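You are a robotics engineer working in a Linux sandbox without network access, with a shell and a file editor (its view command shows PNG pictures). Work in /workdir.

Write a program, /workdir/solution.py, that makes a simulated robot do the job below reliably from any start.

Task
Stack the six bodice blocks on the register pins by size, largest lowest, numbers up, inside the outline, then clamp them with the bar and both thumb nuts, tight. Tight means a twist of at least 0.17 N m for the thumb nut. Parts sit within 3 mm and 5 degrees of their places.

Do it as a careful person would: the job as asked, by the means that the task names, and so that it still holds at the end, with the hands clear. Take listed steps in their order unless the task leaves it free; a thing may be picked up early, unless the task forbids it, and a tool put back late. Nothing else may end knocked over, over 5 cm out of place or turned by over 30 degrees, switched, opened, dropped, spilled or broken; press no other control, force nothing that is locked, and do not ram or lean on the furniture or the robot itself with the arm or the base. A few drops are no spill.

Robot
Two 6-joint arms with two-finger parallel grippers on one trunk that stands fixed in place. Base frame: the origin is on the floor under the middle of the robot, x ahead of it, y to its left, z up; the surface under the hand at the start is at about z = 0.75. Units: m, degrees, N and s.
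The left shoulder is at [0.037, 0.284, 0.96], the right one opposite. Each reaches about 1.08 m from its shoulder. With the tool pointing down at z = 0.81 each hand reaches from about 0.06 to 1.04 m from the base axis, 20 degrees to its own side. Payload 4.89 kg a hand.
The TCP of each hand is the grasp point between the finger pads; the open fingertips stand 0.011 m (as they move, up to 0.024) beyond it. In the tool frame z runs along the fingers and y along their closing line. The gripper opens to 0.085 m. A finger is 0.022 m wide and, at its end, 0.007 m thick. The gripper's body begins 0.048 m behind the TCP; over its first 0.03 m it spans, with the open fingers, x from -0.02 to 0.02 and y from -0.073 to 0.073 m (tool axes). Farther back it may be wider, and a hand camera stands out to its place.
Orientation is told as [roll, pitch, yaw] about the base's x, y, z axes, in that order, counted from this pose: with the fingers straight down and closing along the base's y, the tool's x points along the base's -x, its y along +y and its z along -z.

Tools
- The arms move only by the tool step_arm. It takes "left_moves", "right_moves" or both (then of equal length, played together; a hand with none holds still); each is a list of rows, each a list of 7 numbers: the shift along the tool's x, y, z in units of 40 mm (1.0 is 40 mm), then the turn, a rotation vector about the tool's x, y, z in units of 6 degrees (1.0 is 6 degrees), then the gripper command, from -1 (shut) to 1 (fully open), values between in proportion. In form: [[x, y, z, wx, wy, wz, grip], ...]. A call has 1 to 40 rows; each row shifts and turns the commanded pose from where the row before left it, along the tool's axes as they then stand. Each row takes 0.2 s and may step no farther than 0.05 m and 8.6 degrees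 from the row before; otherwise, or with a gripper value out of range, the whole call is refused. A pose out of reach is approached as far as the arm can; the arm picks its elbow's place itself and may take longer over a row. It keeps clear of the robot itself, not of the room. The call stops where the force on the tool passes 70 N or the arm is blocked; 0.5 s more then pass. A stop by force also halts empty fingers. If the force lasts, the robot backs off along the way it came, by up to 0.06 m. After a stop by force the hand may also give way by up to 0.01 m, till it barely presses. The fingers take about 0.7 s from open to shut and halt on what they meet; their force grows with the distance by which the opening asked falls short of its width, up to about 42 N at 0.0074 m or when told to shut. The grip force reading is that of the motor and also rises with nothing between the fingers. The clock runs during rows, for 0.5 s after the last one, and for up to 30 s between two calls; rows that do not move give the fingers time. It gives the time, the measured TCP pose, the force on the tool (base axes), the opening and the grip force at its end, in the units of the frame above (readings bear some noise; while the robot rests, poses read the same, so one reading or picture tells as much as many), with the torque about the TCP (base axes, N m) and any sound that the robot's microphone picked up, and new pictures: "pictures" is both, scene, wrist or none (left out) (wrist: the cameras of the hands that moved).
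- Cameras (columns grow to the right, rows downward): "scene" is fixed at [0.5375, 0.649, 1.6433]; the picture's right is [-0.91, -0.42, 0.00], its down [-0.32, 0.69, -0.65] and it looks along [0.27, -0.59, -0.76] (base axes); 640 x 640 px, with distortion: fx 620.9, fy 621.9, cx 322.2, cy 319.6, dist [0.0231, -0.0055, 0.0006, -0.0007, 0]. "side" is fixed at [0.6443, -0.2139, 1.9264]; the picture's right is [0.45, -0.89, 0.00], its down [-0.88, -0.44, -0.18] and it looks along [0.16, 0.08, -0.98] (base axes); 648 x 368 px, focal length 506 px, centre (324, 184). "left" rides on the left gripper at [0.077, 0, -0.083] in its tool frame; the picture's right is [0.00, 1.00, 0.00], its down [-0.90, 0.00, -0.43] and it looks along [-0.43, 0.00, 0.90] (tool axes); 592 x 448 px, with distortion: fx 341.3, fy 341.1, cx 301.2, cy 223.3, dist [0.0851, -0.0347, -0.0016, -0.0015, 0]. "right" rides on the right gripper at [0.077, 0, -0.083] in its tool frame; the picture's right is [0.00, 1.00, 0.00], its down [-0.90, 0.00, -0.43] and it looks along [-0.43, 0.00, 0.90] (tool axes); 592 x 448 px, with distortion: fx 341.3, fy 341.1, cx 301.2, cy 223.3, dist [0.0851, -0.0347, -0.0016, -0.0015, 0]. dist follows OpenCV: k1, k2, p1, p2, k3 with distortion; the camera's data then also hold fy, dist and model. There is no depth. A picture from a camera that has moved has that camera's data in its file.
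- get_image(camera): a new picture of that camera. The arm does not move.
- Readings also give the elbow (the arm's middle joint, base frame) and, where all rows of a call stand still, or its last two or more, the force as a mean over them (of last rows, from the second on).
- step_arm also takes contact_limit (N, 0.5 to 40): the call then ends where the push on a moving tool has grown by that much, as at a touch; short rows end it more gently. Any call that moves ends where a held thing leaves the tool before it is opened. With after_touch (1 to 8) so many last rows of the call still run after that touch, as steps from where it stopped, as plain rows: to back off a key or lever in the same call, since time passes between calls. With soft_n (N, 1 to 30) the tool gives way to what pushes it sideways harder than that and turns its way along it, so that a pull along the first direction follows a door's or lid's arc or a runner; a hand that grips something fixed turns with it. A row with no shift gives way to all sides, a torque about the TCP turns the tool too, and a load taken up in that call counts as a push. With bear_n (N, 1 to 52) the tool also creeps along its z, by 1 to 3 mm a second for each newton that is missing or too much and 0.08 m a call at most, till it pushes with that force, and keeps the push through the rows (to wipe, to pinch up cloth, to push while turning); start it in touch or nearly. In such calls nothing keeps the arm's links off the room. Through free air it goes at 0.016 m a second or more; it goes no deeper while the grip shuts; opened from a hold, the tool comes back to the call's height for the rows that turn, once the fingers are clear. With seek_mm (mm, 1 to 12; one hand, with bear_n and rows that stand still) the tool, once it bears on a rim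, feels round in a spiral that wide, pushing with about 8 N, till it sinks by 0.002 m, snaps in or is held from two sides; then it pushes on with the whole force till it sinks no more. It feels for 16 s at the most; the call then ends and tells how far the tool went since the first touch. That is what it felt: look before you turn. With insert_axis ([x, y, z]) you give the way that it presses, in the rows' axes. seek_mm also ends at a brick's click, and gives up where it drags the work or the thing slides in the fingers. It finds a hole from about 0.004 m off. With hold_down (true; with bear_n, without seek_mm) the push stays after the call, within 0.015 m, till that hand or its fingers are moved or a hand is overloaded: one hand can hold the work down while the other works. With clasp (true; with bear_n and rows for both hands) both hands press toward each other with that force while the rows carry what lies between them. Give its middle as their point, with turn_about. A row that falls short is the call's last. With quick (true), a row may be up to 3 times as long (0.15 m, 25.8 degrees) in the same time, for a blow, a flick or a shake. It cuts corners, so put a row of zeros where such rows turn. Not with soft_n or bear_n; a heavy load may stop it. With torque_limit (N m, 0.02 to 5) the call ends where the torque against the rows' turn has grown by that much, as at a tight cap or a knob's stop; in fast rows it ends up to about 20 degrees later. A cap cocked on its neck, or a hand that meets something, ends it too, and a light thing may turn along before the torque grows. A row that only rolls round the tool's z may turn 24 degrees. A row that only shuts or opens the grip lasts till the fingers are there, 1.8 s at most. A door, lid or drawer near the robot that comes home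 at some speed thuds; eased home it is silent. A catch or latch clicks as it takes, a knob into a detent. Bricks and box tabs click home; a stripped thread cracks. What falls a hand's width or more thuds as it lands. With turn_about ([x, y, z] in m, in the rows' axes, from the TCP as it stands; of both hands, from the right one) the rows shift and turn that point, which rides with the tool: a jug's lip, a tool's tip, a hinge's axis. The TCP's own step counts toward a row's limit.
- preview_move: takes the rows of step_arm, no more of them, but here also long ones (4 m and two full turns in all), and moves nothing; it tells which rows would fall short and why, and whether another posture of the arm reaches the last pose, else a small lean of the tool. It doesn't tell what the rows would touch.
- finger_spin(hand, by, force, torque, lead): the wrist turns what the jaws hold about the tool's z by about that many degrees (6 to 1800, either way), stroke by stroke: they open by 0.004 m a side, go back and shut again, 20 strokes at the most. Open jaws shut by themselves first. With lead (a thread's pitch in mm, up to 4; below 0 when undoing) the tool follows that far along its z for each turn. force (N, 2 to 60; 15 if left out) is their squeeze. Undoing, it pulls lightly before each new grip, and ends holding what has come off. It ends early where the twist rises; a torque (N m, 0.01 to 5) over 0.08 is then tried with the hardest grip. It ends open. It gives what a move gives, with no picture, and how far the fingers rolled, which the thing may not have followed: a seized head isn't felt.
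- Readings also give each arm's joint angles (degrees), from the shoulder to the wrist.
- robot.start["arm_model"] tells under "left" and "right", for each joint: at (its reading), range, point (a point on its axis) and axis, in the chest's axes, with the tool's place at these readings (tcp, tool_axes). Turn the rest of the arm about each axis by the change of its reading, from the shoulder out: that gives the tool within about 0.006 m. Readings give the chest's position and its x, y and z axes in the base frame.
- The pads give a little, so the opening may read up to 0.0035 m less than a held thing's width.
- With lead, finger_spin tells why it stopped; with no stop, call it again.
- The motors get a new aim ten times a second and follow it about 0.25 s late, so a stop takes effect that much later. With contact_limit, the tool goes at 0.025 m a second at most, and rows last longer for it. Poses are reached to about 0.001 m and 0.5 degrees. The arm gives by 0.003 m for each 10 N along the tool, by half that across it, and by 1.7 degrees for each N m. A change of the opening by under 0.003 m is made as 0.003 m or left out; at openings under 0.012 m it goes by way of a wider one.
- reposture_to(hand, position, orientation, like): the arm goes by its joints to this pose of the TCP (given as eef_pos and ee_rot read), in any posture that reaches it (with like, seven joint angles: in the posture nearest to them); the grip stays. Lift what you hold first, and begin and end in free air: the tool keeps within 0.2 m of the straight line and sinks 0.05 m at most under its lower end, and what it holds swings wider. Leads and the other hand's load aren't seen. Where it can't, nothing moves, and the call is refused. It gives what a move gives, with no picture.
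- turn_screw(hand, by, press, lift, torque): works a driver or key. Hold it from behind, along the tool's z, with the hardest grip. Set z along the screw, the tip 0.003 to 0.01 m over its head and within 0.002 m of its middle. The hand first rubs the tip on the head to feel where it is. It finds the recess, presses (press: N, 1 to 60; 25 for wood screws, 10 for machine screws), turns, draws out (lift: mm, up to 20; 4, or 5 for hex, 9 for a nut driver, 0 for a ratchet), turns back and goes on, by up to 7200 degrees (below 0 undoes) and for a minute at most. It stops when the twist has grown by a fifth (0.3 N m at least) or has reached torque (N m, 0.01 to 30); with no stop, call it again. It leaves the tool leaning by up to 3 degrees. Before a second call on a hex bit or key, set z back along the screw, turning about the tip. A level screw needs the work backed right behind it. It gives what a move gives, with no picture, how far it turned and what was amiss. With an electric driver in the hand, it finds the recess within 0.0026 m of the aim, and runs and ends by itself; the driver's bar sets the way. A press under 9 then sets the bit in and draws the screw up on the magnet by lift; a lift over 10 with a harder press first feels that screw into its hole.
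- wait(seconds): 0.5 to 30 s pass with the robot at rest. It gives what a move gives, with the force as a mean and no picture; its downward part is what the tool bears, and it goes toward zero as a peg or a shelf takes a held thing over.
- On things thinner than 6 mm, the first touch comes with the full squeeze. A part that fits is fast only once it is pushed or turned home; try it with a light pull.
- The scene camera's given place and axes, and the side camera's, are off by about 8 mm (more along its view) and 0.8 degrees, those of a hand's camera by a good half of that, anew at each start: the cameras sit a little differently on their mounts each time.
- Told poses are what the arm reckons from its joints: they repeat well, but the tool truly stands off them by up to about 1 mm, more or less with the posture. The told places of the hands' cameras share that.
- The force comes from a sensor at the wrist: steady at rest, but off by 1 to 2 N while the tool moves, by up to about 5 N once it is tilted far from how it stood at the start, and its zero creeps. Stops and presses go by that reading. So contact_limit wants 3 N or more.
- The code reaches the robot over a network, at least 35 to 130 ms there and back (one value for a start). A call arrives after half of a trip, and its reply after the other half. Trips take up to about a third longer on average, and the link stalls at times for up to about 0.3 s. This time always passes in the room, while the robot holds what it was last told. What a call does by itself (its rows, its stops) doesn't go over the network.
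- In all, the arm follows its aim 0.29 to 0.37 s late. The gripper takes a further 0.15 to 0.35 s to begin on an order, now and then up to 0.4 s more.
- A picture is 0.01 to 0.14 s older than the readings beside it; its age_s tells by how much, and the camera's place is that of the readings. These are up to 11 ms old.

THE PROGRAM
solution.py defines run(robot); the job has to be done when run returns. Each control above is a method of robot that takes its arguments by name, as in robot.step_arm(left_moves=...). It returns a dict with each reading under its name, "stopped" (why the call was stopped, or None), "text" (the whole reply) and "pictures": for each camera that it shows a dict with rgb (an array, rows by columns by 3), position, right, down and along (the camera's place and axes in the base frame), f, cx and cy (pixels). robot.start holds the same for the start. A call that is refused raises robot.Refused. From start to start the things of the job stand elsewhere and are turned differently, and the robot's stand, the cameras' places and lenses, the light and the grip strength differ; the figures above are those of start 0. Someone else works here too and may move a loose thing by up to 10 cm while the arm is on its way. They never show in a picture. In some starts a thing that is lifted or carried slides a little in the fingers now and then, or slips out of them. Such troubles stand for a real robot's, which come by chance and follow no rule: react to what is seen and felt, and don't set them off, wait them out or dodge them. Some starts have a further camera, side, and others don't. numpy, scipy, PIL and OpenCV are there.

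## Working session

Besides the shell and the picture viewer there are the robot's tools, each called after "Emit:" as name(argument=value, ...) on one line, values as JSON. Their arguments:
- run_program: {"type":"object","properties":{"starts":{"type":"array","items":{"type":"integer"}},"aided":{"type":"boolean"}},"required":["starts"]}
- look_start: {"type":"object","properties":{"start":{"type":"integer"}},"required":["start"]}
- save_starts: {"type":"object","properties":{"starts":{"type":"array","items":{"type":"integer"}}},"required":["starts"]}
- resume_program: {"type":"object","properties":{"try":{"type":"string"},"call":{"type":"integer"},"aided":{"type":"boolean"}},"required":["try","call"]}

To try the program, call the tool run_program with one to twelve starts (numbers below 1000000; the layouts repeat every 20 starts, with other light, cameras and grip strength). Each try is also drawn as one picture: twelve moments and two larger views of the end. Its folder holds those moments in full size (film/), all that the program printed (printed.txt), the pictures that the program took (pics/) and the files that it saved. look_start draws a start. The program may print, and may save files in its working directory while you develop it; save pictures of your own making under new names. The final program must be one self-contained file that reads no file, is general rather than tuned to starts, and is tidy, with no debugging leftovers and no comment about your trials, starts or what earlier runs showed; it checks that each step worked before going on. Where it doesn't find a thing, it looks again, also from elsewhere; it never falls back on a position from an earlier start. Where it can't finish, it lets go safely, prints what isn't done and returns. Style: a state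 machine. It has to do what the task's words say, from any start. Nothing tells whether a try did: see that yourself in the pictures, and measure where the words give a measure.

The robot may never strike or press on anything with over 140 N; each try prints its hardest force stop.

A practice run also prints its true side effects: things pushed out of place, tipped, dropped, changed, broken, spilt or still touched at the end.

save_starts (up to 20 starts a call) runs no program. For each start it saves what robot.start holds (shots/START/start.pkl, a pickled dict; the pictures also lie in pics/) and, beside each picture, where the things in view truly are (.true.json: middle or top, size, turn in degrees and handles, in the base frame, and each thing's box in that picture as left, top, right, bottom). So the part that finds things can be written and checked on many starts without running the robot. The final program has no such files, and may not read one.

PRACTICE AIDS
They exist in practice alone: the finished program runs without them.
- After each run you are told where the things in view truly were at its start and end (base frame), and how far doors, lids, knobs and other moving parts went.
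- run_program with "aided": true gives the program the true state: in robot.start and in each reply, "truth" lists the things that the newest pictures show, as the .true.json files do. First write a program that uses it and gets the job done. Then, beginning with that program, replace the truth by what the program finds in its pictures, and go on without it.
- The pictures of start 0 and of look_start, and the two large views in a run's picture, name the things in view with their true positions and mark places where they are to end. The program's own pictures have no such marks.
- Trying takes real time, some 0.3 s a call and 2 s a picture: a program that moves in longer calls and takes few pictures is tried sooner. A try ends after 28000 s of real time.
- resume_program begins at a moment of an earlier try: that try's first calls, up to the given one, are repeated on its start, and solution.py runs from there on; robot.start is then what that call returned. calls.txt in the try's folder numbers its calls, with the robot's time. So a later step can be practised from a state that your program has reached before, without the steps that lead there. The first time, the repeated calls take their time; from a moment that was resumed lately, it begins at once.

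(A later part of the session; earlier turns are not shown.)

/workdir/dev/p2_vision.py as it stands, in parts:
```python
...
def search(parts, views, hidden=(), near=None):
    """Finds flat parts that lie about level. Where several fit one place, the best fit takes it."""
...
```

```bash
cd /workdir && cat > /tmp/pu.py <<'E'
import sys,re
def show(run,a,b):
    L=open(f'runs/{run}/log.txt').read().split('\n')[a:b]; last=None
    for n,l in enumerate(L):
        if l.startswith('PUSH'):
            m=re.search(r'(\[ *\d+\.\d* +-?\d+\.\d* +\d+\.\d* *\]) yaw (\S+) tilt (\S+)',L[n-1]); mv=[x for x in L[n+1:n+4] if x.startswith('    #')]
            to=[re.search(r'to (\[.*?\]).*err (\[.*?\]) F (\[.*?\])',x) for x in mv]
            print(' at',m[1],m[2],m[3],'|',*[f"{t[1]} e{[round(float(v)) for v in t[2].strip('[]').split()[:3]]}{'!' if 'row' in x else ''}" for t,x in list(zip(to,mv))[:2]])
        if l.startswith('    plan'): print(' plan',L[n-1][-90:-38])
for a in sys.argv[1:]:
    r,x,y=a.split(':'); print(a); show(r,int(x),int(y))
E
python3 /tmp/pu.py 031_start217:23:78 031_start217:114:500 031_start201:22:316 031_start206:23:154
```

```text
031_start217:23:78
 at [687.8 298.6 767.1] -99.5 16.2 | [770.9 301.1 784. ] e[0, 0, 0] [740.3 295.8 784. ] e[0, 0, 0]
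 at [679.5 292.  764. ] -99.2 11.6 | [764.6 267.7 775.1] e[0, 0, 1] [734.  273.1 775.1] e[0, 1, 1]
 at [664.1 328.5 771.4] -85.0 11.7 | [751.9 320.  784. ] e[-1, 0, 0] [720.9 320.  784. ] e[0, 0, 0]
 plan  w 0.78 vis 1.00 [641.4 318.4 769.6] yaw -73.9 tilt 
 plan 0 w 0.81 vis 1.00 [669.5  60.1 773.3] yaw -91.9 tilt
031_start217:114:500
 at [690.4 294.1 764.1] -90.5 14.4 | [766.  262.4 775.1] e[0, 0, 0] [736.8 273.  775.1] e[0, 0, 0]
 at [664.5 289.  763.6] -81.9 12.6 | [740.3 259.  776.1] e[0, 0, 8]! [711.2 269.6 785.9] e[0, 0, 0]
 at [664.9 289.1 763. ] -81.9 12.2 | [602.9 269.8 775.1] e[0, 0, 0] [653.1 278.7 775.1] e[-1, 0, 0]
 at [708.1 287.8 763.4] -86.2 12.1 | [783.3 257.  775.1] e[1, 0, 0] [754.1 267.6 775.1] e[1, 0, 0]
 plan h 0.82 w 0.80 vis 1.00 [679.9 324.3 770.5] yaw -50.8
 plan 0.89 w 0.66 vis 1.00 [ 667.8 -125.5  772.7] yaw -91.
 at [645.7 261.  762. ] 83.6 157.9 | [588.1 293.1 784. ] e[0, 0, 0] [617.2 282.5 784. ] e[0, 0, 1]
 at [659.4 255.3 763.9] 82.9 154.1 | [736.5 274.5 775.1] e[1, 0, 0] [705.9 269.1 775.1] e[1, -1, 0]
 at [634.9 263.8 761.9] 82.4 158.5 | [582.7 307.1 784. ] e[1, 0, 0] [609.5 291.6 784. ] e[1, 0, 0]
 at [637.8 262.6 761.8] 82.5 158.5 | [711.  292.9 784. ] e[1, 0, 0] [681.8 282.3 784. ] e[1, 0, 0]
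 at [624.3 258.1 763.6] 83.4 155.4 | [565.7 290.5 784. ] e[0, 1, 0] [594.9 279.9 784. ] e[-6, 2, 0]!
 at [643.3 257.9 763.4] 84.8 156.1 | [721.1 277.6 775.1] e[0, 0, 1] [690.6 272.2 775.1] e[0, 0, 1]
 at [618.8 264.1 762.1] 82.4 158.3 | [564.9 308.5 819. ] e[-4, 0, 1] [564.9 308.5 784. ] e[0, -1, -1]
 at [627.5 261.1 762.6] 84.8 157.6 | [705.4 280.8 775.1] e[0, 0, 0] [655.1 272.  775.1] e[-1, 0, 0]
 at [583.1 263.4 763.4] 80.0 155.9 | [522.7 282.8 778.8] e[-1, 0, 0] [572.9 273.9 778.8] e[-1, 0, 0]
 at [626.  265.3 761.9] 85.1 159.0 | [568.3 297.7 784. ] e[1, 0, 0] [597.4 287.1 784. ] e[0, 0, 1]
 at [638.4 261.  761.9] 84.9 158.1 | [574.3 268.7 778.8] e[0, 0, 3]! [605.3 268.7 783.9] e[0, 0, 0]
031_start201:22:316
 at [855.6 305.7 770.2] -87.2 20.9 | [794.2 339.8 798.7] e[0, 0, -1] [821.  324.3 798.7] e[0, 0, -1]
 at [855.8 298.4 768.2] -83.6 18.3 | [937.3 265.6 775.1] e[0, 0, 0] [908.1 276.2 775.1] e[0, 1, 1]
 at [832.5 300.1 769.6] -79.3 22.2 | [763.  293.8 784. ] e[0, 0, 0] [794.  293.8 784. ] e[-1, 0, 0]
 at [851.9 291.2 767.7] -91.0 17.4 | [931.3 257.3 775.1] e[-1, 1, 0] [883.3 274.7 775.1] e[0, 0, 0]
 at [808.2 298.2 769.8] -88.8 21.5 | [742.5 276.5 784. ] e[0, 0, -1] [792.7 285.4 784. ] e[-1, -1, -1]
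 at [852.6 290.8 767.6] -94.9 16.7 | [785.6 281.1 784. ] e[0, 0, 0] [836.6 281.1 784. ] e[-1, 0, 0]
 at [895.9 285.3 765.2] -95.1 12.2 | [828.9 275.1 775.1] e[0, 0, 0] [879.9 275.1 775.1] e[0, 0, 0]
 plan 2 w 0.59 vis 1.00 [939.7 279.9 761.5] yaw -91.1 tilt
 plan  h 0.58 w 0.74 vis 1.00 [819.2  59.3 772.7] yaw -92.
 plan  w 0.48 vis 1.00 [834.7 122.6 771.7] yaw -95.7 tilt 
 plan 7 w 0.52 vis 1.00 [831.4 140.7 772.5] yaw -99.0 tilt
 plan  w 0.69 vis 1.00 [866.4 336.1 774.8] yaw -80.6 tilt 
 at [865.9 267.9 764.6] -94.4 25.6 | [801.6 284.7 784. ] e[0, 0, 1] [830.7 274.  784. ] e[0, 1, 1]
 at [887.4 267.6 763.5] -98.2 25.5 | [822.6 283.9 784. ] e[0, 0, 0] [851.7 273.3 784. ] e[0, 0, 0]
 at [908.3 268.8 762.7] -98.1 22.5 | [843.4 285.  784. ] e[-1, 1, 0] [872.6 274.4 784. ] e[-1, 1, 0]
 at [928.2 268.7 762.3] -98.2 21.2 | [863.3 284.8 784. ] e[1, 0, 0] [892.5 274.2 784. ] e[0, 0, 0]
 plan w 0.75 vis 1.00 [949.4 269.7 761.7] yaw -100.5 tilt 
 plan  0.60 vis 1.00 [ 817.5 -126.2  772.5] yaw -90.9 tilt
031_start206:23:154
 at [872.6 193.  766.3] -88.3 13.8 | [804.9 184.1 784.1] e[1, 0, 1] [855.9 184.1 784.1] e[1, 1, 1]
 plan  w 0.63 vis 1.00 [903.2 223.2 772. ] yaw -46.1 tilt 
 plan  w 0.61 vis 1.00 [903.7 223.  771.8] yaw -45.6 tilt 
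 plan  h 0.55 w 0.79 vis 1.00 [819.3 -41.7 773.2] yaw -92.
 at [823.6  -0.3 764.9] -84.0 14.8 | [757.8  18.9 784.1] e[0, 0, 0] [786.9   8.3 784.1] e[-29, 10, 0]!
 at [823.5  -0.4 765.3] -83.9 14.0 | [760.  -22.4 784.1] e[0, 0, 0] [790.5 -17.  784.1] e[-24, -4, 0]!
 at [826.    1.  766.3] -88.1 0.4 | [818.6 -57.9 784.1] e[0, 0, 0] [829.2 -28.8 784.1] e[-9, -24, 0]!
 at [826.3   1.1 766. ] -88.1 0.5 |
 at [826.    0.9 766.2] -88.1 0.3 | [757.9   5.7 784.1] e[1, 1, 0] [808.2  -3.1 784.1] e[0, 1, 0]
 plan h 0.54 w 0.61 vis 1.00 [866.4 -10.2 765.3] yaw -105.
 at [864.1   7.2 765.9] -92.3 0.4 | [797.3  10.9 784.1] e[1, 0, 0] [847.5   2.  784.1] e[0, 1, 0]
 plan  w 0.61 vis 1.00 [905.3  -7.4 765.4] yaw -107.1 tilt
 plan  h 0.57 w 0.78 vis 1.00 [902.4 288.9 765.2] yaw -84.
```

```bash
cd /workdir && ls && wc -l dev/p*.py && cat build.sh && cat dev/p1_geometry.py
```

```text
__pycache__
build.sh
dev
dev_v1
dev_v2
dev_v3
pics
runs
shots
solution.py
start0
summ.py
v
  416 dev/p1_geometry.py
  335 dev/p2_vision.py
  189 dev/p3_arm.py
  349 dev/p4_scene.py
  432 dev/p5_job.py
 1721 total
#!/bin/sh
cd /workdir; cat dev/p[0-9]_*.py > solution.py
[ "$1" = final ] || cat dev/debug.py >> solution.py
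[ "$1" = stress ] && { echo "SEED = ${2:-0}" >> solution.py; cat dev/stress.py >> solution.py; }
python3 -m py_compile solution.py && wc -l solution.py
"""Stacks six graded bodice blocks on the register pins and clamps them with the bar and two nuts.

Everything is found with the hand cameras, which are first calibrated on whatever texture they see.
The work itself is the state machine in Job. Lengths are in metres, angles in degrees, and poses are
4 x 4 matrices in the base frame.
"""
import functools
import itertools
from collections import Counter, namedtuple
from enum import Enum, auto

import cv2
import numpy as np
from scipy.optimize import least_squares
from scipy.spatial.transform import Rotation

MM = 0.001
UP = np.array([0.0, 0.0, 1.0])
TABLE_Z = 0.75
BOARD_Z = TABLE_Z + 9 * MM


# ---------------------------------------------------------------------------------------------
# Poses
# ---------------------------------------------------------------------------------------------

def pose(position=(0, 0, 0), rpy=(0, 0, 0)):
    T = np.eye(4)
    T[:3, :3] = Rotation.from_euler("xyz", rpy, degrees=True).as_matrix()
    T[:3, 3] = position
    return T


TOOL_DOWN = np.diag([-1.0, 1.0, -1.0, 1.0])


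def tool_pose(position, rpy):
    return pose(position, rpy) @ TOOL_DOWN


def inv(T):
    return np.linalg.inv(T)


def apply(T, points):
    return np.asarray(points) @ T[:3, :3].T + T[:3, 3]


def shifted(T, offset):
    moved = T.copy()
    moved[:3, 3] += offset
    return moved


def raised(T, height):
    """T lifted to this height, unless it is higher already."""
    return shifted(T, UP * max(0.0, height - T[2, 3]))


def backed(T, length):
    """The tool pose T drawn back along its fingers."""
    return shifted(T, -length * T[:3, 2])


def nudged(T, change):
    """T shifted by change[:3] and turned about its own origin by the rotation vector change[3:]."""
    moved = shifted(T, change[:3])
    moved[:3, :3] = Rotation.from_rotvec(change[3:]).as_matrix() @ T[:3, :3]
    return moved


def difference(A, B):
    """The change that nudges B into A."""
    return np.r_[A[:3, 3] - B[:3, 3], Rotation.from_matrix(A[:3, :3] @ B[:3, :3].T).as_rotvec()]


def distance(A, B):
    """How far two poses are apart: (metres, degrees)."""
    change = difference(A, B)
    return np.linalg.norm(change[:3]), np.degrees(np.linalg.norm(change[3:]))


def gap(A, B):
    """The horizontal distance between two poses."""
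    return np.linalg.norm(A[:2, 3] - B[:2, 3])


def yaw_of(T):
    return np.degrees(np.arctan2(T[1, 0], T[0, 0]))


def tilt_of(T):
    return np.degrees(np.arccos(np.clip(T[2, 2], -1, 1)))


def levelled(T):
    return pose(T[:3, 3], (0, 0, yaw_of(T)))


def unit(v):
    return v / np.maximum(np.linalg.norm(v, axis=-1, keepdims=True), 1e-12)


def wrap(angle):
    return (angle + 180) % 360 - 180


# ---------------------------------------------------------------------------------------------
# The hand
# ---------------------------------------------------------------------------------------------

FULL_OPENING = 85 * MM
HALF_PAD = 11 * MM
CAMERA_PLACE = np.array([77, 0, -83]) * MM

# A way to hold a part: how awkward it is, the tool's pose in the part's frame, and the width held.
Grip = namedtuple("Grip", "cost tool width")


def fingertip(opening):
    """How far the fingertips stand beyond the TCP at this opening."""
    return np.interp(opening / MM, [0, 16, 24, 32, 45, 60.5, 70.3, 85.3],
                     [23.7, 24, 23.6, 23.2, 21.5, 18.8, 16, 10.8]) * MM


def finger_hulls(opening):
    """Point clouds in the tool frame whose convex hulls cover the two fingers."""
    half, tip = opening / 2, fingertip(opening)
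    sections = [(tip, 0.012, half - 0.001, half + 0.009), (tip - 0.03, 0.014, half - 0.001, half + 0.016),
                (tip - 0.04, 0.02, half - 0.001, half + 0.03), (-0.05, 0.02, min(half, 0.012), 0.07)]
    rings = [[(x, y, z) for x in (-dx, dx) for y in (y0, y1)] for z, dx, y0, y1 in sections]
    return [np.array(a + b) * [1, side, 1] for a, b in zip(rings, rings[1:]) for side in (-1, 1)]


def fingertips(opening):
    """The two polygons of the fingers' ends, in the tool frame."""
    half, tip = opening / 2 / MM, fingertip(opening)
    return [np.c_[rectangle(-11, side * half, 11, side * (half + 7)), np.full(4, tip)] for side in (-1, 1)]


def hand_points(opening):
    """Points that fill the fingers, the gripper's body and the camera, in the tool frame."""
    half, tip = opening / 2 / MM, fingertip(opening) / MM
    boxes = [(-11, 11, half, half + 7, tip - 15, tip), (-12, 12, half, half + 14, tip - 35, tip - 15),
             (-20, 20, 0, half + 30, -48, tip - 42), (-38, 38, 0, 73, -110, -55), (40, 112, 0, 28, -120, -68)]
    axes = [[np.linspace(a, b, 2 + int((b - a) / 8)) for a, b in zip(box[::2], box[1::2])] for box in boxes]
    points = np.vstack([list(itertools.product(*box)) for box in axes]) * MM
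    return np.vstack([points, points * [1, -1, 1]])


def opening_for(width):
    return min(width + 14 * MM, FULL_OPENING)


@functools.lru_cache(maxsize=None)
def hand_room(width):
    """The room that the hand takes as it shuts on, or lets go of, something of this width."""
    return np.vstack([hand_points(opening_for(width)), hand_points(width)])


def lean_of(tools):
    """By what angle tool poses are off pointing straight down."""
    return np.degrees(np.arccos(np.clip(-tools[..., 2, 2], -1, 1)))


# ---------------------------------------------------------------------------------------------
# The parts. Each has its origin on its top face, midway between its holes or pins, with z up.
# edges(eye) gives the points, tangents and kinds of the edges to be seen from that eye point.
# ---------------------------------------------------------------------------------------------

RIM, CREASE, FOOT, LINE, HOLE, PIN = range(6)
BRIGHTER_INSIDE = np.array([0, 1, -1, 0, -1, 0])
PINS = np.array([[0, -27, 0], [0, 27, 0]]) * MM
PIN_HEIGHT = 54 * MM
PIN_RADIUS = 3 * MM


def trace(corners, z=0.0, spacing=2.5 * MM):
    """Points and tangents along a closed polygon."""
    points, tangents = [], []
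    for a, b in zip(corners, np.roll(corners, -1, axis=0)):
        n = max(1, int(np.linalg.norm(b - a) / spacing))
        for share in (np.arange(n) + 1) / (n + 1):
            points.append([*(a + share * (b - a)), z])
            tangents.append([*unit(b - a), 0])
    return np.array(points), np.array(tangents)


def circle(centre, radius, n):
    angle = 2 * np.pi * np.arange(n) / n
    cos, sin = np.cos(angle), np.sin(angle)
    return centre + radius * np.c_[cos, sin, 0 * cos], np.c_[-sin, cos, 0 * cos]


def flanks(centre, radius, heights, eye):
    """The two outline edges of an upright cylinder."""
    to_eye = eye[:2] - centre[:2]
    bearing = np.arctan2(to_eye[1], to_eye[0])
    half = np.arccos(min(1.0, radius / max(np.linalg.norm(to_eye), 1e-9)))
    points = [centre + [radius * np.cos(a), radius * np.sin(a), z]
              for a in (bearing - half, bearing + half) for z in heights]
    return np.array(points), np.tile(UP, (len(points), 1))


def gather(*groups):
    return (np.vstack([g[0] for g in groups]), np.vstack([g[1] for g in groups]),
            np.concatenate([np.full(len(g[0]), g[2]) for g in groups]))


def rectangle(x0, y0, x1, y1):
    return np.array([[x0, y0], [x1, y0], [x1, y1], [x0, y1]]) * MM


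# The room taken by one of the battens that a flat part lies on at first.
Batten = namedtuple("Batten", "outline thickness", defaults=[8 * MM])


class Slab:
    """A flat part with a polygon for its outline and, given their radius, two holes for the pins."""
    sides = [np.eye(4)]     # its poses with each of the faces up that can be told apart

    def __init__(self, name, outline, thickness, hole_radius=None):
        self.name, self.outline, self.thickness = name, outline, thickness
        self.rim = trace(outline)
        self.holes = [circle(pin, hole_radius, 16) + (HOLE,) for pin in PINS if hole_radius]
        self.middle = np.r_[(outline.min(0) + outline.max(0)) / 2, -thickness / 2]

    def edges(self, eye):
        if eye[2] < -self.thickness / 2:
            points, tangents, kinds = self.edges(eye * [1, 1, -1] - self.thickness * UP)
            return points * [1, 1, -1] - self.thickness * UP, -tangents, kinds
        points, tangents = self.rim
        sight = eye - points
        wall = np.sum(np.cross(tangents, UP) * sight, axis=1) * self.thickness / np.sum(sight ** 2, axis=1)
        rim, crease, foot = wall < 0.001, wall > 0.008, wall >= 0.001
        return gather((points[rim], tangents[rim], RIM), (points[crease], tangents[crease], CREASE),
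                      (points[foot] - UP * self.thickness, tangents[foot], FOOT), *self.holes)

    def pattern(self, side):
        points, tangents, _ = gather(trace(self.outline, spacing=5 * MM) + (RIM,),
                                     *[(p[::4], t[::4], k) for p, t, k in self.holes])
        return apply(side, points), tangents @ side[:3, :3].T

    def grips(self):
        """Grips across the width. The pads reach 3 mm past the underside, or fall short of that."""
        choices = itertools.product((90, -90), range(-24, 25, 4), range(-21, 22, 7), self.slides, (0, 2, 4, 5, 6))
        for turn, pitch, roll, slide, short in choices:
            deepest, slope = self.thickness + (3 - short) * MM, abs(np.sin(np.radians(pitch)))
            depth = deepest - HALF_PAD * slope
            surest = depth - min(abs(slide), 6) * MM * slope
            if surest > 2.5 * MM:
                point = self.grip_point + [0, slide * MM, -depth - self.width / 2 * abs(np.sin(np.radians(roll)))]
                tool = backed(tool_pose(point, (roll, pitch, turn)), fingertip(self.width))
                tool = tool @ pose(apply(inv(tool), self.middle) * [0, 1, 0]) if roll else tool
                cost = abs(pitch) + 1.5 * abs(roll) + abs(slide) + short + 3 * max(0, 7 - surest / MM) ** 2
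                yield Grip(cost, tool, self.width)


class Block(Slab):
    SHAPE = np.array([[0, 0], [0.45, 0], [0.897, 0.019], [0.997, 0.558], [0.878, 0.583], [0.787, 0.638],
                      [0.748, 0.718], [0.767, 0.82], [0.848, 0.927], [0.398, 0.997], [0.373, 0.929],
                      [0.299, 0.877], [0.165, 0.841], [0, 0.831]])
    usual_z = BOARD_Z + 14 * MM
    battens = [Batten(rectangle(-9, -27, 20, -15)), Batten(rectangle(-9, 25, 20, 37))]
    slides = (0, 6, -6, -14, -22, -30, -38)

    def __init__(self, size, hue):
        self.hue = hue
        grade = (size - 8) / 2
        outline = self.SHAPE * [45 + 3 * grade, 98 + 4 * grade] - [16 + 0.74 * grade, 40.75 + 1.42 * grade]
        super().__init__(f"block {size}", outline * MM, 6 * MM, 3.45 * MM)
        left, (right, underarm) = self.outline[0, 0], self.outline[3]
        self.width = right - left
        self.grip_point = np.array([(left + right) / 2, underarm, 0])
        self.sides = [np.eye(4), pose((left + right, 0, -self.thickness), (0, 180, 0))]

    def grips(self):
        return [grip._replace(tool=side @ grip.tool) for grip in super().grips() for side in self.sides]


class Bar(Slab):
    usual_z = BOARD_Z + 16 * MM
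    battens = [Batten(rectangle(-5, -26, 5, -12)), Batten(rectangle(-5, 12, 5, 26))]
    slides = (0, 6, -6)

    def __init__(self):
        super().__init__("clamp bar", rectangle(-7.8, -36.8, 7.8, 36.8), 8 * MM, 3.75 * MM)
        self.width = 16 * MM
        self.grip_point = np.zeros(3)
        self.flank = trace(rectangle(-4, -36.8, 4, 36.8))
        self.sides = [np.eye(4), pose((-4 * MM, 0, -7.8 * MM), (0, -90, 0))]

    def edges(self, eye):
        """Standing on a flank, the bar shows only the other one: its faces mirror what is around."""
        if abs(eye[0]) < 1.2 * abs(eye[2]):
            return super().edges(eye)
        points, tangents = self.flank
        frame = pose(rpy=(0, 0, 180 * (eye[0] < 0))) @ inv(self.sides[1])
        return gather((apply(frame, points), tangents @ frame[:3, :3].T, RIM))

    def pattern(self, side):
        return super().pattern(side) if side is self.sides[0] else self.flank

    def grips(self):
        """Also grips by the ends, with which a bar on its side can be turned."""
        yield from super().grips()
        length = 74 * MM
        for turn, pitch, beyond in itertools.product((0, 180), range(-135, 136, 15), (6, 3, 0, -3)):
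            tool = backed(tool_pose(self.middle, (0, pitch, turn)), fingertip(length) - beyond * MM)
            yield Grip(40 + abs(pitch) / 3 - 3 * beyond, tool, length)


class Plate:
    """The register plate with its drawn outline and its two pins."""
    name = "register plate"
    sides = [np.eye(4)]
    thickness = 16 * MM
    usual_z = TABLE_Z + thickness
    outline = rectangle(-54.8, -71.8, 74.8, 77.8)
    middle = np.r_[outline.mean(0), -thickness / 2]
    DRAWING = np.array([[-21.7, -50.5], [6.7, -50.5], [34.9, -48.1], [41.2, 18.0], [33.4, 21.1], [27.9, 27.8],
                        [25.4, 37.4], [26.6, 49.4], [31.7, 63.3], [3.5, 71.7], [1.7, 63.2], [-2.7, 57.1],
                        [-10.9, 52.8], [-21.7, 51.5]]) * MM

    def __init__(self, loaded=False, top_pins=(0, 1)):
        self.loaded, self.top_pins = loaded, top_pins
        self.rim = trace(self.outline, -1.2 * MM, 5 * MM)
        self.drawing = trace(self.DRAWING)

    def edges(self, eye):
        def facing(points, tangents):
            return np.sum(np.cross(tangents, UP) * (eye - points), axis=1) / eye[2]

        far = facing(*self.rim) < 0
        bare = facing(*self.drawing) > (-0.1 if self.loaded else -np.inf)
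        pins = [flanks(PINS[i], PIN_RADIUS, np.arange(45, 53) * MM, eye) + (PIN,) for i in self.top_pins]
        return gather((self.rim[0][far], self.rim[1][far], RIM),
                      (self.drawing[0][bare], self.drawing[1][bare], LINE), *pins)

    def pattern(self, _side):
        return gather(trace(self.outline, spacing=12 * MM) + (RIM,), trace(self.DRAWING, spacing=7 * MM) + (LINE,))[:2]


class Nut:
    """A thumb nut: a knurled head on a narrower collar."""
    thickness, head, radius, collar, bore = np.array([14, 9.5, 11.45, 7, 3]) * MM
    width, pitch, entry = np.array([24, 1, 4]) * MM
    usual_z = BOARD_Z + 5 * MM
    middle = np.array([0, 0, -head / 2])
    outline = circle(0, radius, 12)[0][:, :2]

    def __init__(self, name, pin):
        self.name, self.pin = name, pin

    def grips(self):
        """Grips on the head from all sides. One that shows the camera only its face hides how it leans."""
        head = np.linspace(0, -self.head, 10)[:, None] * UP
        turns = [pose(rpy=(0, 0, turn)) for turn in range(0, 360, 15)]
        for pitch, aside, beyond in itertools.product(np.arange(-180, 180, 7.5), (0, -4, 4, -8, 8), (6, 4.5, 3, 1.5)):
            tool = tool_pose(self.middle, (0, pitch, 0)) @ pose((aside * MM, 0, beyond * MM - fingertip(self.width)))
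            x, _, z = apply(inv(tool), head).T
            missed = np.sum((abs(x) > HALF_PAD - 1.5 * MM) | (z > fingertip(self.width) - 0.5 * MM))
            slant = np.degrees(np.arccos(abs(unit(apply(tool, CAMERA_PLACE))[2])))
            cost = min(abs(pitch), 50) ** 2 / 60 + 2 * missed + abs(aside) + beyond / 2 + 2 * max(0, 28 - slant)
            if missed <= 5:
                yield from (Grip(cost, turn @ tool, self.width) for turn in turns)

    def inside(self, points, margin=0.3 * MM):
        r, z = np.linalg.norm(points[..., :2], axis=-1), points[..., 2]
        return (z < -margin) & (((z > margin - self.head) & (r < self.radius - margin))
                                | ((z > margin - self.thickness) & (r < self.collar - margin)))

    def edges(self, eye):
        axis = np.zeros(3)
        bore, around = circle(axis, self.bore, 14)
        points, tangents, kinds = gather(
            circle(axis, self.radius, 36) + (RIM,),
            circle(-UP * self.head, self.radius, 36) + (RIM,),
            circle(-UP * self.thickness, self.collar, 20) + (RIM,),
            (bore, around, HOLE),
            (bore - UP * self.thickness, -around, HOLE),
            flanks(axis, self.radius, np.array([-2, -4, -6, -8]) * MM, eye) + (RIM,),
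            flanks(axis, self.collar, np.array([-11.3, -12.7]) * MM, eye) + (RIM,))
        steps = np.array([1, 2, 3, 5, 7, 10, 14, 18, 22])[:, None, None] * MM
        seen = ~self.inside(points + steps * unit(eye - points)).any(axis=0)
        if np.hypot(*eye[:2]) < 0.25 * abs(eye[2]):
            seen &= tangents[:, 2] == 0
        return points[seen], tangents[seen], kinds[seen]


BLOCKS = [Block(size, hue) for size, hue in ((18, 147), (16, 280), (14, 31), (12, 58), (10, 93), (8, None))]
BAR, PLATE = Bar(), Plate()
BOARD = Slab("parts board", rectangle(-140, -105, 140, 105), BOARD_Z - TABLE_Z)
LAYERS = BLOCKS + [BAR]
NUTS = [Nut("first thumb nut", 0), Nut("second thumb nut", 1)]
NUT = NUTS[0]


def seat_height(part):
    """How high the top of a layer lies above the plate when it is in its place."""
    return sum(layer.thickness for layer in LAYERS[:LAYERS.index(part) + 1])


def centre(part, T):
    return apply(T, part.middle)


def corners(part, T):
    """The top and the bottom ring of a part's outline."""
    return [apply(T, np.c_[part.outline, np.full(len(part.outline), z)]) for z in (0, -part.thickness)]


def faces(part, T):
    """The polygons of a part's top and walls, which together cover it from any side."""
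    top, bottom = corners(part, T)
    return [top, *np.stack([top, np.roll(top, 1, axis=0), np.roll(bottom, 1, axis=0), bottom], axis=1)]
```

```bash
cd /workdir && cat dev/p2_vision.py
```

```text
# ---------------------------------------------------------------------------------------------
# Seeing
# ---------------------------------------------------------------------------------------------

class View:
    """One picture of a hand camera, with the pose of the tool when it was taken."""

    def __init__(self, picture, tool, opening, mount):
        self.rgb = np.ascontiguousarray(picture["rgb"])
        smooth = cv2.GaussianBlur(self.rgb.astype(np.float32), (0, 0), 0.7)
        red, green, blue = cv2.split(smooth)
        self.brass = np.clip(((green - blue) / (red + 15) - 0.28) / 0.16, 0, 1)
        self.lab = np.dstack([cv2.cvtColor(smooth / 255, cv2.COLOR_RGB2Lab), 15 * self.brass])
        self.focal = np.array([picture["f"], picture.get("fy", picture["f"])])
        self.centre = np.array([picture["cx"], picture["cy"]])
        self.dist = np.array(picture.get("dist", np.zeros(5)), float)
        self.tool, self.opening, self.carried = tool, opening, ()
        self.set_mount(mount)

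    def set_mount(self, mount):
        self.camera = self.tool @ mount
        self.eye = self.camera[:3, 3]
        self.clear = np.ones(self.rgb.shape[:2], np.uint8)
        for hull in finger_hulls(self.opening):
            pixels = self.project(apply(self.tool, hull)).astype(np.int32)
            cv2.fillConvexPoly(self.clear, cv2.convexHull(pixels), 0)

    def cover(self, carried):
        """Tells which (part, pose) pairs the hand carried in front of the camera."""
        self.carried = carried

    def project(self, points):
        local = (points - self.eye) @ self.camera[:3, :3]
        depth = np.maximum(local[..., 2], 1e-3)
        x, y = local[..., 0] / depth, local[..., 1] / depth
        k1, k2, p1, p2, k3 = self.dist
        r2 = np.minimum(x * x + y * y, 1.6)
        gain = 1 + r2 * (k1 + r2 * (k2 + r2 * k3))
        x, y = np.clip(x, -9, 9), np.clip(y, -9, 9)
        return np.stack([x * gain + 2 * p1 * x * y + p2 * (r2 + 2 * x * x),
                         y * gain + 2 * p2 * x * y + p1 * (r2 + 2 * y * y)], axis=-1) * self.focal + self.centre

    def rays(self, pixels):
        """Directions of pixels in the camera's own frame."""
        flat = (np.asarray(pixels, float).reshape(-1, 1, 2) - self.centre) / self.focal
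        flat = cv2.undistortPoints(flat, np.eye(3), self.dist).reshape(-1, 2)
        return np.c_[flat, np.ones(len(flat))]

    def on_plane(self, pixels, z):
        rays = self.rays(pixels) @ self.camera[:3, :3].T
        return self.eye + rays * ((z - self.eye[2]) / np.minimum(rays[:, 2], -0.05))[:, None]

    def sample(self, image, pixels, mode=cv2.INTER_LINEAR):
        """The image's values at a two-dimensional array of pixels; 0 outside it."""
        return cv2.remap(image, pixels.astype(np.float32), None, mode)

    def uncovered(self, things=(), margin=5):
        """The mask of pixels hidden neither by the fingers nor by these (part, pose) pairs."""
        mask = self.clear.copy()
        for part, T in [*things, *self.carried]:
            for face in faces(part, T):
                cv2.fillPoly(mask, [np.rint(self.project(face)).astype(np.int32)], 0)
        return cv2.erode(mask, np.ones((margin, margin)), borderValue=0)

    def shows(self, points, things=()):
        return self.sample(self.uncovered(things), self.project(points)[None], cv2.INTER_NEAREST)[0] > 0


def told_mount(picture, tool):
    camera = np.eye(4)
    axes = np.array([picture["right"], picture["down"], picture["along"]], float).T
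    camera[:3, :3] = Rotation.from_matrix(axes).as_matrix()
    camera[:3, 3] = picture["position"]
    return inv(tool) @ camera


def calibrate(views, mount):
    """The camera's true place on the tool: the one at which rays to like features meet. None if unsure."""
    sift = cv2.SIFT_create(nfeatures=900, contrastThreshold=0.015)
    features = []
    for view in views:
        keys, codes = sift.detectAndCompute(cv2.cvtColor(view.rgb, cv2.COLOR_RGB2GRAY), view.uncovered(margin=41))
        if len(keys) > 1:
            # SIFT counts its pixels a quarter off.
            features.append((view, view.rays(np.array([k.pt for k in keys]) - 0.25), codes))
    tools, rays = [], []
    for (view_a, rays_a, codes_a), (view_b, rays_b, codes_b) in itertools.combinations(features, 2):
        if np.linalg.norm(view_a.eye - view_b.eye) > 0.04:
            matches = [m for m, rival in cv2.BFMatcher().knnMatch(codes_a, codes_b, k=2)
                       if m.distance < 0.7 * rival.distance]
            for m in sorted(matches, key=lambda m: m.distance)[:120]:
                tools.append([view_a.tool, view_b.tool])
                rays.append([rays_a[m.queryIdx], rays_b[m.trainIdx]])
    if len(rays) < 150:
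        return None
    tools, rays = np.array(tools), np.array(rays)

    def meetings(change):
        """By what angle each pair of rays misses, and how high it meets."""
        cameras = tools @ nudged(mount, change)
        a, b = np.einsum("nkij,nkj->kni", cameras[..., :3, :3], rays)
        base, normal = cameras[:, 1, :3, 3] - cameras[:, 0, :3, 3], np.cross(a, b)
        depths = [np.sum(np.cross(base, ray) * normal, axis=1) / np.sum(normal ** 2, axis=1) for ray in (b, a)]
        return np.sum(base * unit(normal), axis=1) / np.hypot(*depths), cameras[:, 0, 2, 3] + depths[0] * a[:, 2]

    change = np.zeros(6)
    miss, height = meetings(change)
    good = (abs(miss) < 0.1) & (abs(height - TABLE_Z - 0.02) < 0.07)
    for scale in (0.01, 0.003, 0.001):
        change = least_squares(lambda c: meetings(c)[0][good], change, loss="cauchy", f_scale=scale, x_scale=MM).x
    agreed = np.sum(good & (abs(meetings(change)[0]) < 0.002))
    if agreed < max(120, 0.4 * good.sum()) or np.linalg.norm(change[:3]) > 0.03:
        return None
    return nudged(mount, change)


def find_edges(view, mask, part, T, reach):
    """Looks across each of the part's visible edges, up to reach pixels, for an edge in the picture.

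    Gives the model points, the edges' normals in the picture, the pixels found, their contrast, the
    kinds of the edges, and the share of the part that is in sight."""
    local, tangents, kinds = part.edges(apply(inv(T), view.eye))
    pixels = view.project(apply(T, local))
    along = unit(view.project(apply(T, local + 0.2 * MM * tangents)) - pixels)
    seen = view.sample(mask, pixels[None], cv2.INTER_NEAREST)[0] > 0
    if not seen.any():
        return None
    local, pixels, along, kinds = local[seen], pixels[seen], along[seen], kinds[seen]
    normals = along[:, ::-1] * [1, -1]
    offsets = np.arange(-reach - 2.5, reach + 2.6, 0.5)
    line = pixels[:, None] + offsets[:, None] * normals[:, None]
    profile = sum(view.sample(view.lab, line + side * along[:, None]) for side in (-1, 0, 1)) / 3
    step = profile[:, 6:-2] - profile[:, 2:-6]
    # Walls are darker than the top only while the part lies level.
    brighter = BRIGHTER_INSIDE[kinds] * ((kinds == HOLE) | (abs(T[2, 2]) > 0.975))
    step = np.linalg.norm(step, axis=2) * np.where(step[..., 0] * brighter[:, None] < -2, 0.1, 1)
    ridge = profile[:, 4:-4, 0] - (profile[:, 8:, 0] + profile[:, :-8, 0]) / 2
    response = np.where((kinds == LINE)[:, None], ridge, step)
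    before, here, after = response[:, :-2], response[:, 1:-1], response[:, 2:]
    offsets = offsets[5:-5]
    peaks = np.where((here >= before) & (here > after), np.maximum(here, 0), 0)
    best = np.argmax(np.sqrt(peaks) * np.exp(-0.5 * (offsets / reach) ** 2), axis=1)
    rows = np.arange(len(best))
    a, b, c = before[rows, best], here[rows, best], after[rows, best]
    offset = offsets[best] + 0.25 * np.clip((c - a) / np.maximum(2 * b - a - c, 1e-6), -1, 1)
    return local, normals, pixels + offset[:, None] * normals, peaks[rows, best], kinds, seen.mean()


class Fit:
    """A part's pose, and how far the pictures bear it out: all its edges (support), those of its holes
    or pins, and its edges in the picture that agrees least (worst). All run from 0 to 1."""

    def __init__(self, part, T, support=0.0, holes=0.0, worst=0.0, in_sight=0.0):
        self.part, self.pose = part, T
        self.support, self.holes, self.worst, self.in_sight = support, holes, worst, in_sight
        self.score = 0.7 * support + 0.3 * holes
        self.sure = support > 0.55 and worst > 0.4


def fit(part, T, views, slack=(5, 5, 3), reach=8, hidden=(), polish=True):
    """Fits the part's pose to the edges in the views, starting from T.

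    slack tells how uncertain T is: (sideways in mm, in height in mm, in tilt in degrees)."""
    start = T
    sigma = np.r_[np.array([slack[0], slack[0], slack[1]]) * MM, np.radians([slack[2], slack[2], 10])]
    masks = [view.uncovered(hidden) for view in views]

    def measure(reach):
        found = [(view, find_edges(view, mask, part, T, reach)) for view, mask in zip(views, masks)]
        return [(view, edges) for view, edges in found if edges]

    def misses(T):
        return np.concatenate([np.sum((view.project(apply(T, e[0])) - e[2]) * e[1], axis=1) for view, e in found])

    for reach in [r for r in (16, 12, 8, 5, 3) if r <= reach] + [2, 2] * polish:
        found = measure(reach)
        if not found:
            return Fit(part, start)
        trust = np.clip(np.concatenate([e[3] for _, e in found]) / 8, 0, 1)
        slope = np.array([misses(nudged(T, 1e-5 * axis)) - misses(T) for axis in np.eye(6)]).T / 1e-5
        for width in (0.6 * reach, 0.35 * reach, 0.2 * reach):
            miss = misses(T)
            weight = trust / (1 + (miss / width) ** 2) ** 2 / max(1.0, width) ** 2
            normal = slope.T @ (slope * weight[:, None]) + np.diag(sigma ** -2)
            T = nudged(T, -np.linalg.solve(normal, slope.T @ (weight * miss) + difference(T, start) / sigma ** 2))
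    found = measure(2)
    if not found:
        return Fit(part, start)
    contrast, kinds = (np.concatenate([e[i] for _, e in found]) for i in (3, 4))
    borne = np.clip(contrast / 2 - 1, 0, 1) * np.exp(-0.5 * (misses(T) / 0.8) ** 2)
    holes = borne[kinds >= HOLE].sum() / max(8, np.sum(kinds >= HOLE))
    by_view = np.split(borne, np.cumsum([len(e[0]) for _, e in found]))
    worst = min((share.mean() for share in by_view if len(share) >= 15), default=0.0)
    return Fit(part, T, borne.mean(), holes, worst, max(e[5] for _, e in found))


def best_fit(part, starts, views, slack=(5, 5, 5), reach=8, hidden=()):
    """The fit from the first of these poses, unless one from another is plainly better."""
    def merit(found):
        return found.score - 0.003 * tilt_of(inv(starts[0]) @ found.pose) ** 0.9

    first = fit(part, starts[0], views, slack, reach, hidden)
    if first.score > 0.78 or len(starts) == 1:
        return first
    best = max((fit(part, T, views, slack, reach, hidden) for T in starts[1:]), key=merit)
    return best if merit(best) > merit(first) + 0.03 else first


def guesses(part, side, view, count, hidden=(), near=None):
    """Level poses with this side up at which the part's outline best matches the picture's edge directions."""
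    z, (height, width) = part.usual_z, view.clear.shape
    ground = view.on_plane([(0, 0), (width, 0), (0, height), (width, height)], z)[:, :2]
    middle, half = (view.eye[:2], 0.36) if near is None else (near[:2], 0.2)
    low, high = np.maximum(ground.min(0), middle - half), np.minimum(ground.max(0), middle + half)
    if np.any(high - low < 0.05):
        return []
    grid = np.stack(np.meshgrid(*map(np.arange, low, high, (MM, MM))), axis=-1)
    pixels = view.project(np.insert(grid, 2, z - 2 * MM, axis=-1))
    lab, clear = view.sample(view.lab, pixels), view.sample(view.uncovered(hidden, 9), pixels, cv2.INTER_NEAREST)
    tensor = np.sum((cv2.Sobel(lab, -1, 1, 0) + 1j * cv2.Sobel(lab, -1, 0, 1)) ** 2, axis=2) / 64
    tensor *= cv2.erode(clear, np.ones((3, 3))) / (abs(tensor) + 12)
    bins, pad = 12, 56
    field = [cv2.GaussianBlur(np.real(tensor * np.exp(-2j * np.pi * k / bins)).astype(np.float32), (0, 0), 1.6)
             for k in range(bins)]
    field = [np.pad(f[::2, ::2], pad) for f in field]
    rows, columns = clear[::2, ::2].shape
    points, tangents = part.pattern(side)
    best, best_yaw = np.zeros((2, rows, columns), np.float32)
    for yaw in range(0, 180 if part is BAR else 360, 5):
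        cells = np.rint(apply(pose(rpy=(0, 0, yaw)), points)[:, :2] / (2 * MM)).astype(int) + pad
        normal = np.degrees(np.arctan2(tangents[:, 1], tangents[:, 0])) + yaw + 90
        score = np.zeros_like(best)
        for (x, y), k in zip(cells, np.rint(normal / 180 * bins).astype(int) % bins):
            score += field[k][y:y + rows, x:x + columns]
        best_yaw[score > best] = yaw
        np.maximum(best, score, out=best)
    found = []
    for _ in range(count):
        y, x = np.unravel_index(np.argmax(best), best.shape)
        if best[y, x] < 0.12 * len(points):
            break
        found.append(pose([*grid[2 * y, 2 * x], z], (0, 0, best_yaw[y, x])) @ side)
        cv2.circle(best, (int(x), int(y)), 6, 0, -1)
    return found


def colour_fits(part, T, view, hidden=()):
    """False where the face plainly has another colour than this part. Glare may bleach any of them."""
    if part not in BLOCKS:
        return True
    points = apply(T, 0.85 * part.rim[0])
    points = points[view.shows(points, hidden)]
    if len(points) < 10:
        return True
    _, a, b, _ = np.median(view.sample(view.lab, view.project(points)[None])[0], axis=0)
    hue = np.degrees(np.arctan2(b, a))
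    return bool(np.hypot(a, b) < 22 or (part.hue is not None and abs(wrap(hue - part.hue)) < 20))


def search(parts, views, hidden=(), near=None):
    """Finds flat parts that lie about level. Where several fit one place, the best fit takes it."""
    def sightings(part, side, view):
        for T in guesses(part, side, view, 3, hidden, near):
            found = fit(part, T, [view], (5, 1 if part is PLATE else 6, 0.5), 5, hidden, polish=False)
            if found.in_sight > 0.5 and found.score > 0.5 and (found.holes > 0.3 or part is PLATE):
                if colour_fits(part, found.pose, view, hidden):
                    yield found

    chosen = {}
    for face in (0, 1):
        missing = [part for part in parts if part not in chosen and face < len(part.sides)]
        fits = [found for part in missing for view in views for found in sightings(part, part.sides[face], view)]
        for found in sorted(fits, key=lambda f: -f.score - 0.3 * f.in_sight):
            place = centre(found.part, found.pose)
            if found.part not in chosen and all(np.linalg.norm(place - centre(*p)) > 0.02 for p in chosen.items()):
                chosen[found.part] = found.pose
    return chosen


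def brass_spots(view, hidden=()):
    """Patches of brass that have the size of a nut: (place if it lies on the table, convex outline)."""
    clear = view.uncovered(hidden)
    mask = cv2.morphologyEx((view.brass > 0.6) * clear, cv2.MORPH_OPEN, np.ones((3, 3)))
    mask = cv2.morphologyEx(mask, cv2.MORPH_CLOSE, np.ones((5, 5)))
    spots = []
    for contour in cv2.findContours(mask, cv2.RETR_EXTERNAL, cv2.CHAIN_APPROX_NONE)[0]:
        hull = cv2.convexHull(contour)
        moments = cv2.moments(hull)
        if moments["m00"] < 80:
            continue
        pixel = np.array([moments["m10"], moments["m01"]]) / moments["m00"]
        place = view.on_plane(pixel, NUT.usual_z)[0]
        across = unit(view.rays(hull[:, 0])) * np.linalg.norm(place - view.eye)
        length = np.linalg.norm(across[:, None] - across, axis=2).max()
        filled = cv2.contourArea(contour) / (np.pi * cv2.minEnclosingCircle(hull)[1] ** 2)
        if 18 * MM < length < 32 * MM and filled > 0.3:
            spots.append((place, hull))
    return spots


def nut_overlap(T, view, hidden=()):
    """How well the outline of a nut at T covers the brass around it in the picture, from 0 to 1."""
    drawn, around = np.zeros((2, *view.clear.shape), np.uint8)
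    for radius, depth in ((NUT.radius, NUT.head), (NUT.collar, NUT.thickness)):
        ring = circle(0, radius, 24)[0]
        pixels = view.project(apply(T, np.vstack([ring, ring - depth * UP])))
        cv2.fillConvexPoly(drawn, cv2.convexHull(np.rint(pixels).astype(np.int32)), 1)
    clear = cv2.dilate(drawn, np.ones((17, 17)), dst=around) & view.uncovered(hidden) > 0
    drawn, brass = drawn[clear] > 0, view.brass[clear] > 0.5
    return np.sum(drawn & brass) / max(np.sum(drawn | brass), 1)


def fit_nut(place, views, hidden=()):
    """The pose of the nut near this place, however it lies, from two or more views. None if there is none."""
    sightings = []
    for view in views:
        spots = [spot for spot, _ in brass_spots(view, hidden) if np.linalg.norm((spot - place)[:2]) < 0.02]
        if spots:
            sightings.append((view.eye, unit(min(spots, key=lambda s: np.linalg.norm(s - place)) - view.eye)))
    if not sightings:
        return None
    across = [np.eye(3) - np.outer(ray, ray) for _, ray in sightings]
    middle = np.linalg.solve(sum(across) + 0.01 * np.outer(UP, UP),
                             sum(a @ eye for a, (eye, _) in zip(across, sightings)) + 0.01 * NUT.usual_z * UP)
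    leans = [(0, 0), (180, 0)] + list(itertools.product((25, 50, 75, 100, 130), range(0, 360, 30)))
    fits = [fit(NUT, pose(middle, (0, tilt, bearing)) @ pose(-NUT.middle), views, (4, 4, 20), 5, hidden, False)
            for tilt, bearing in leans]
    fits = [fit(NUT, f.pose, views, (4, 4, 20), 3, hidden) for f in sorted(fits, key=lambda f: -f.score)[:8]]

    def merit(found):
        lies_flat = abs(found.pose[2, 2]) > 0.98
        return found.score + np.mean([nut_overlap(found.pose, view, hidden) for view in views]) + 0.06 * lies_flat

    return max(fits, key=merit)
```

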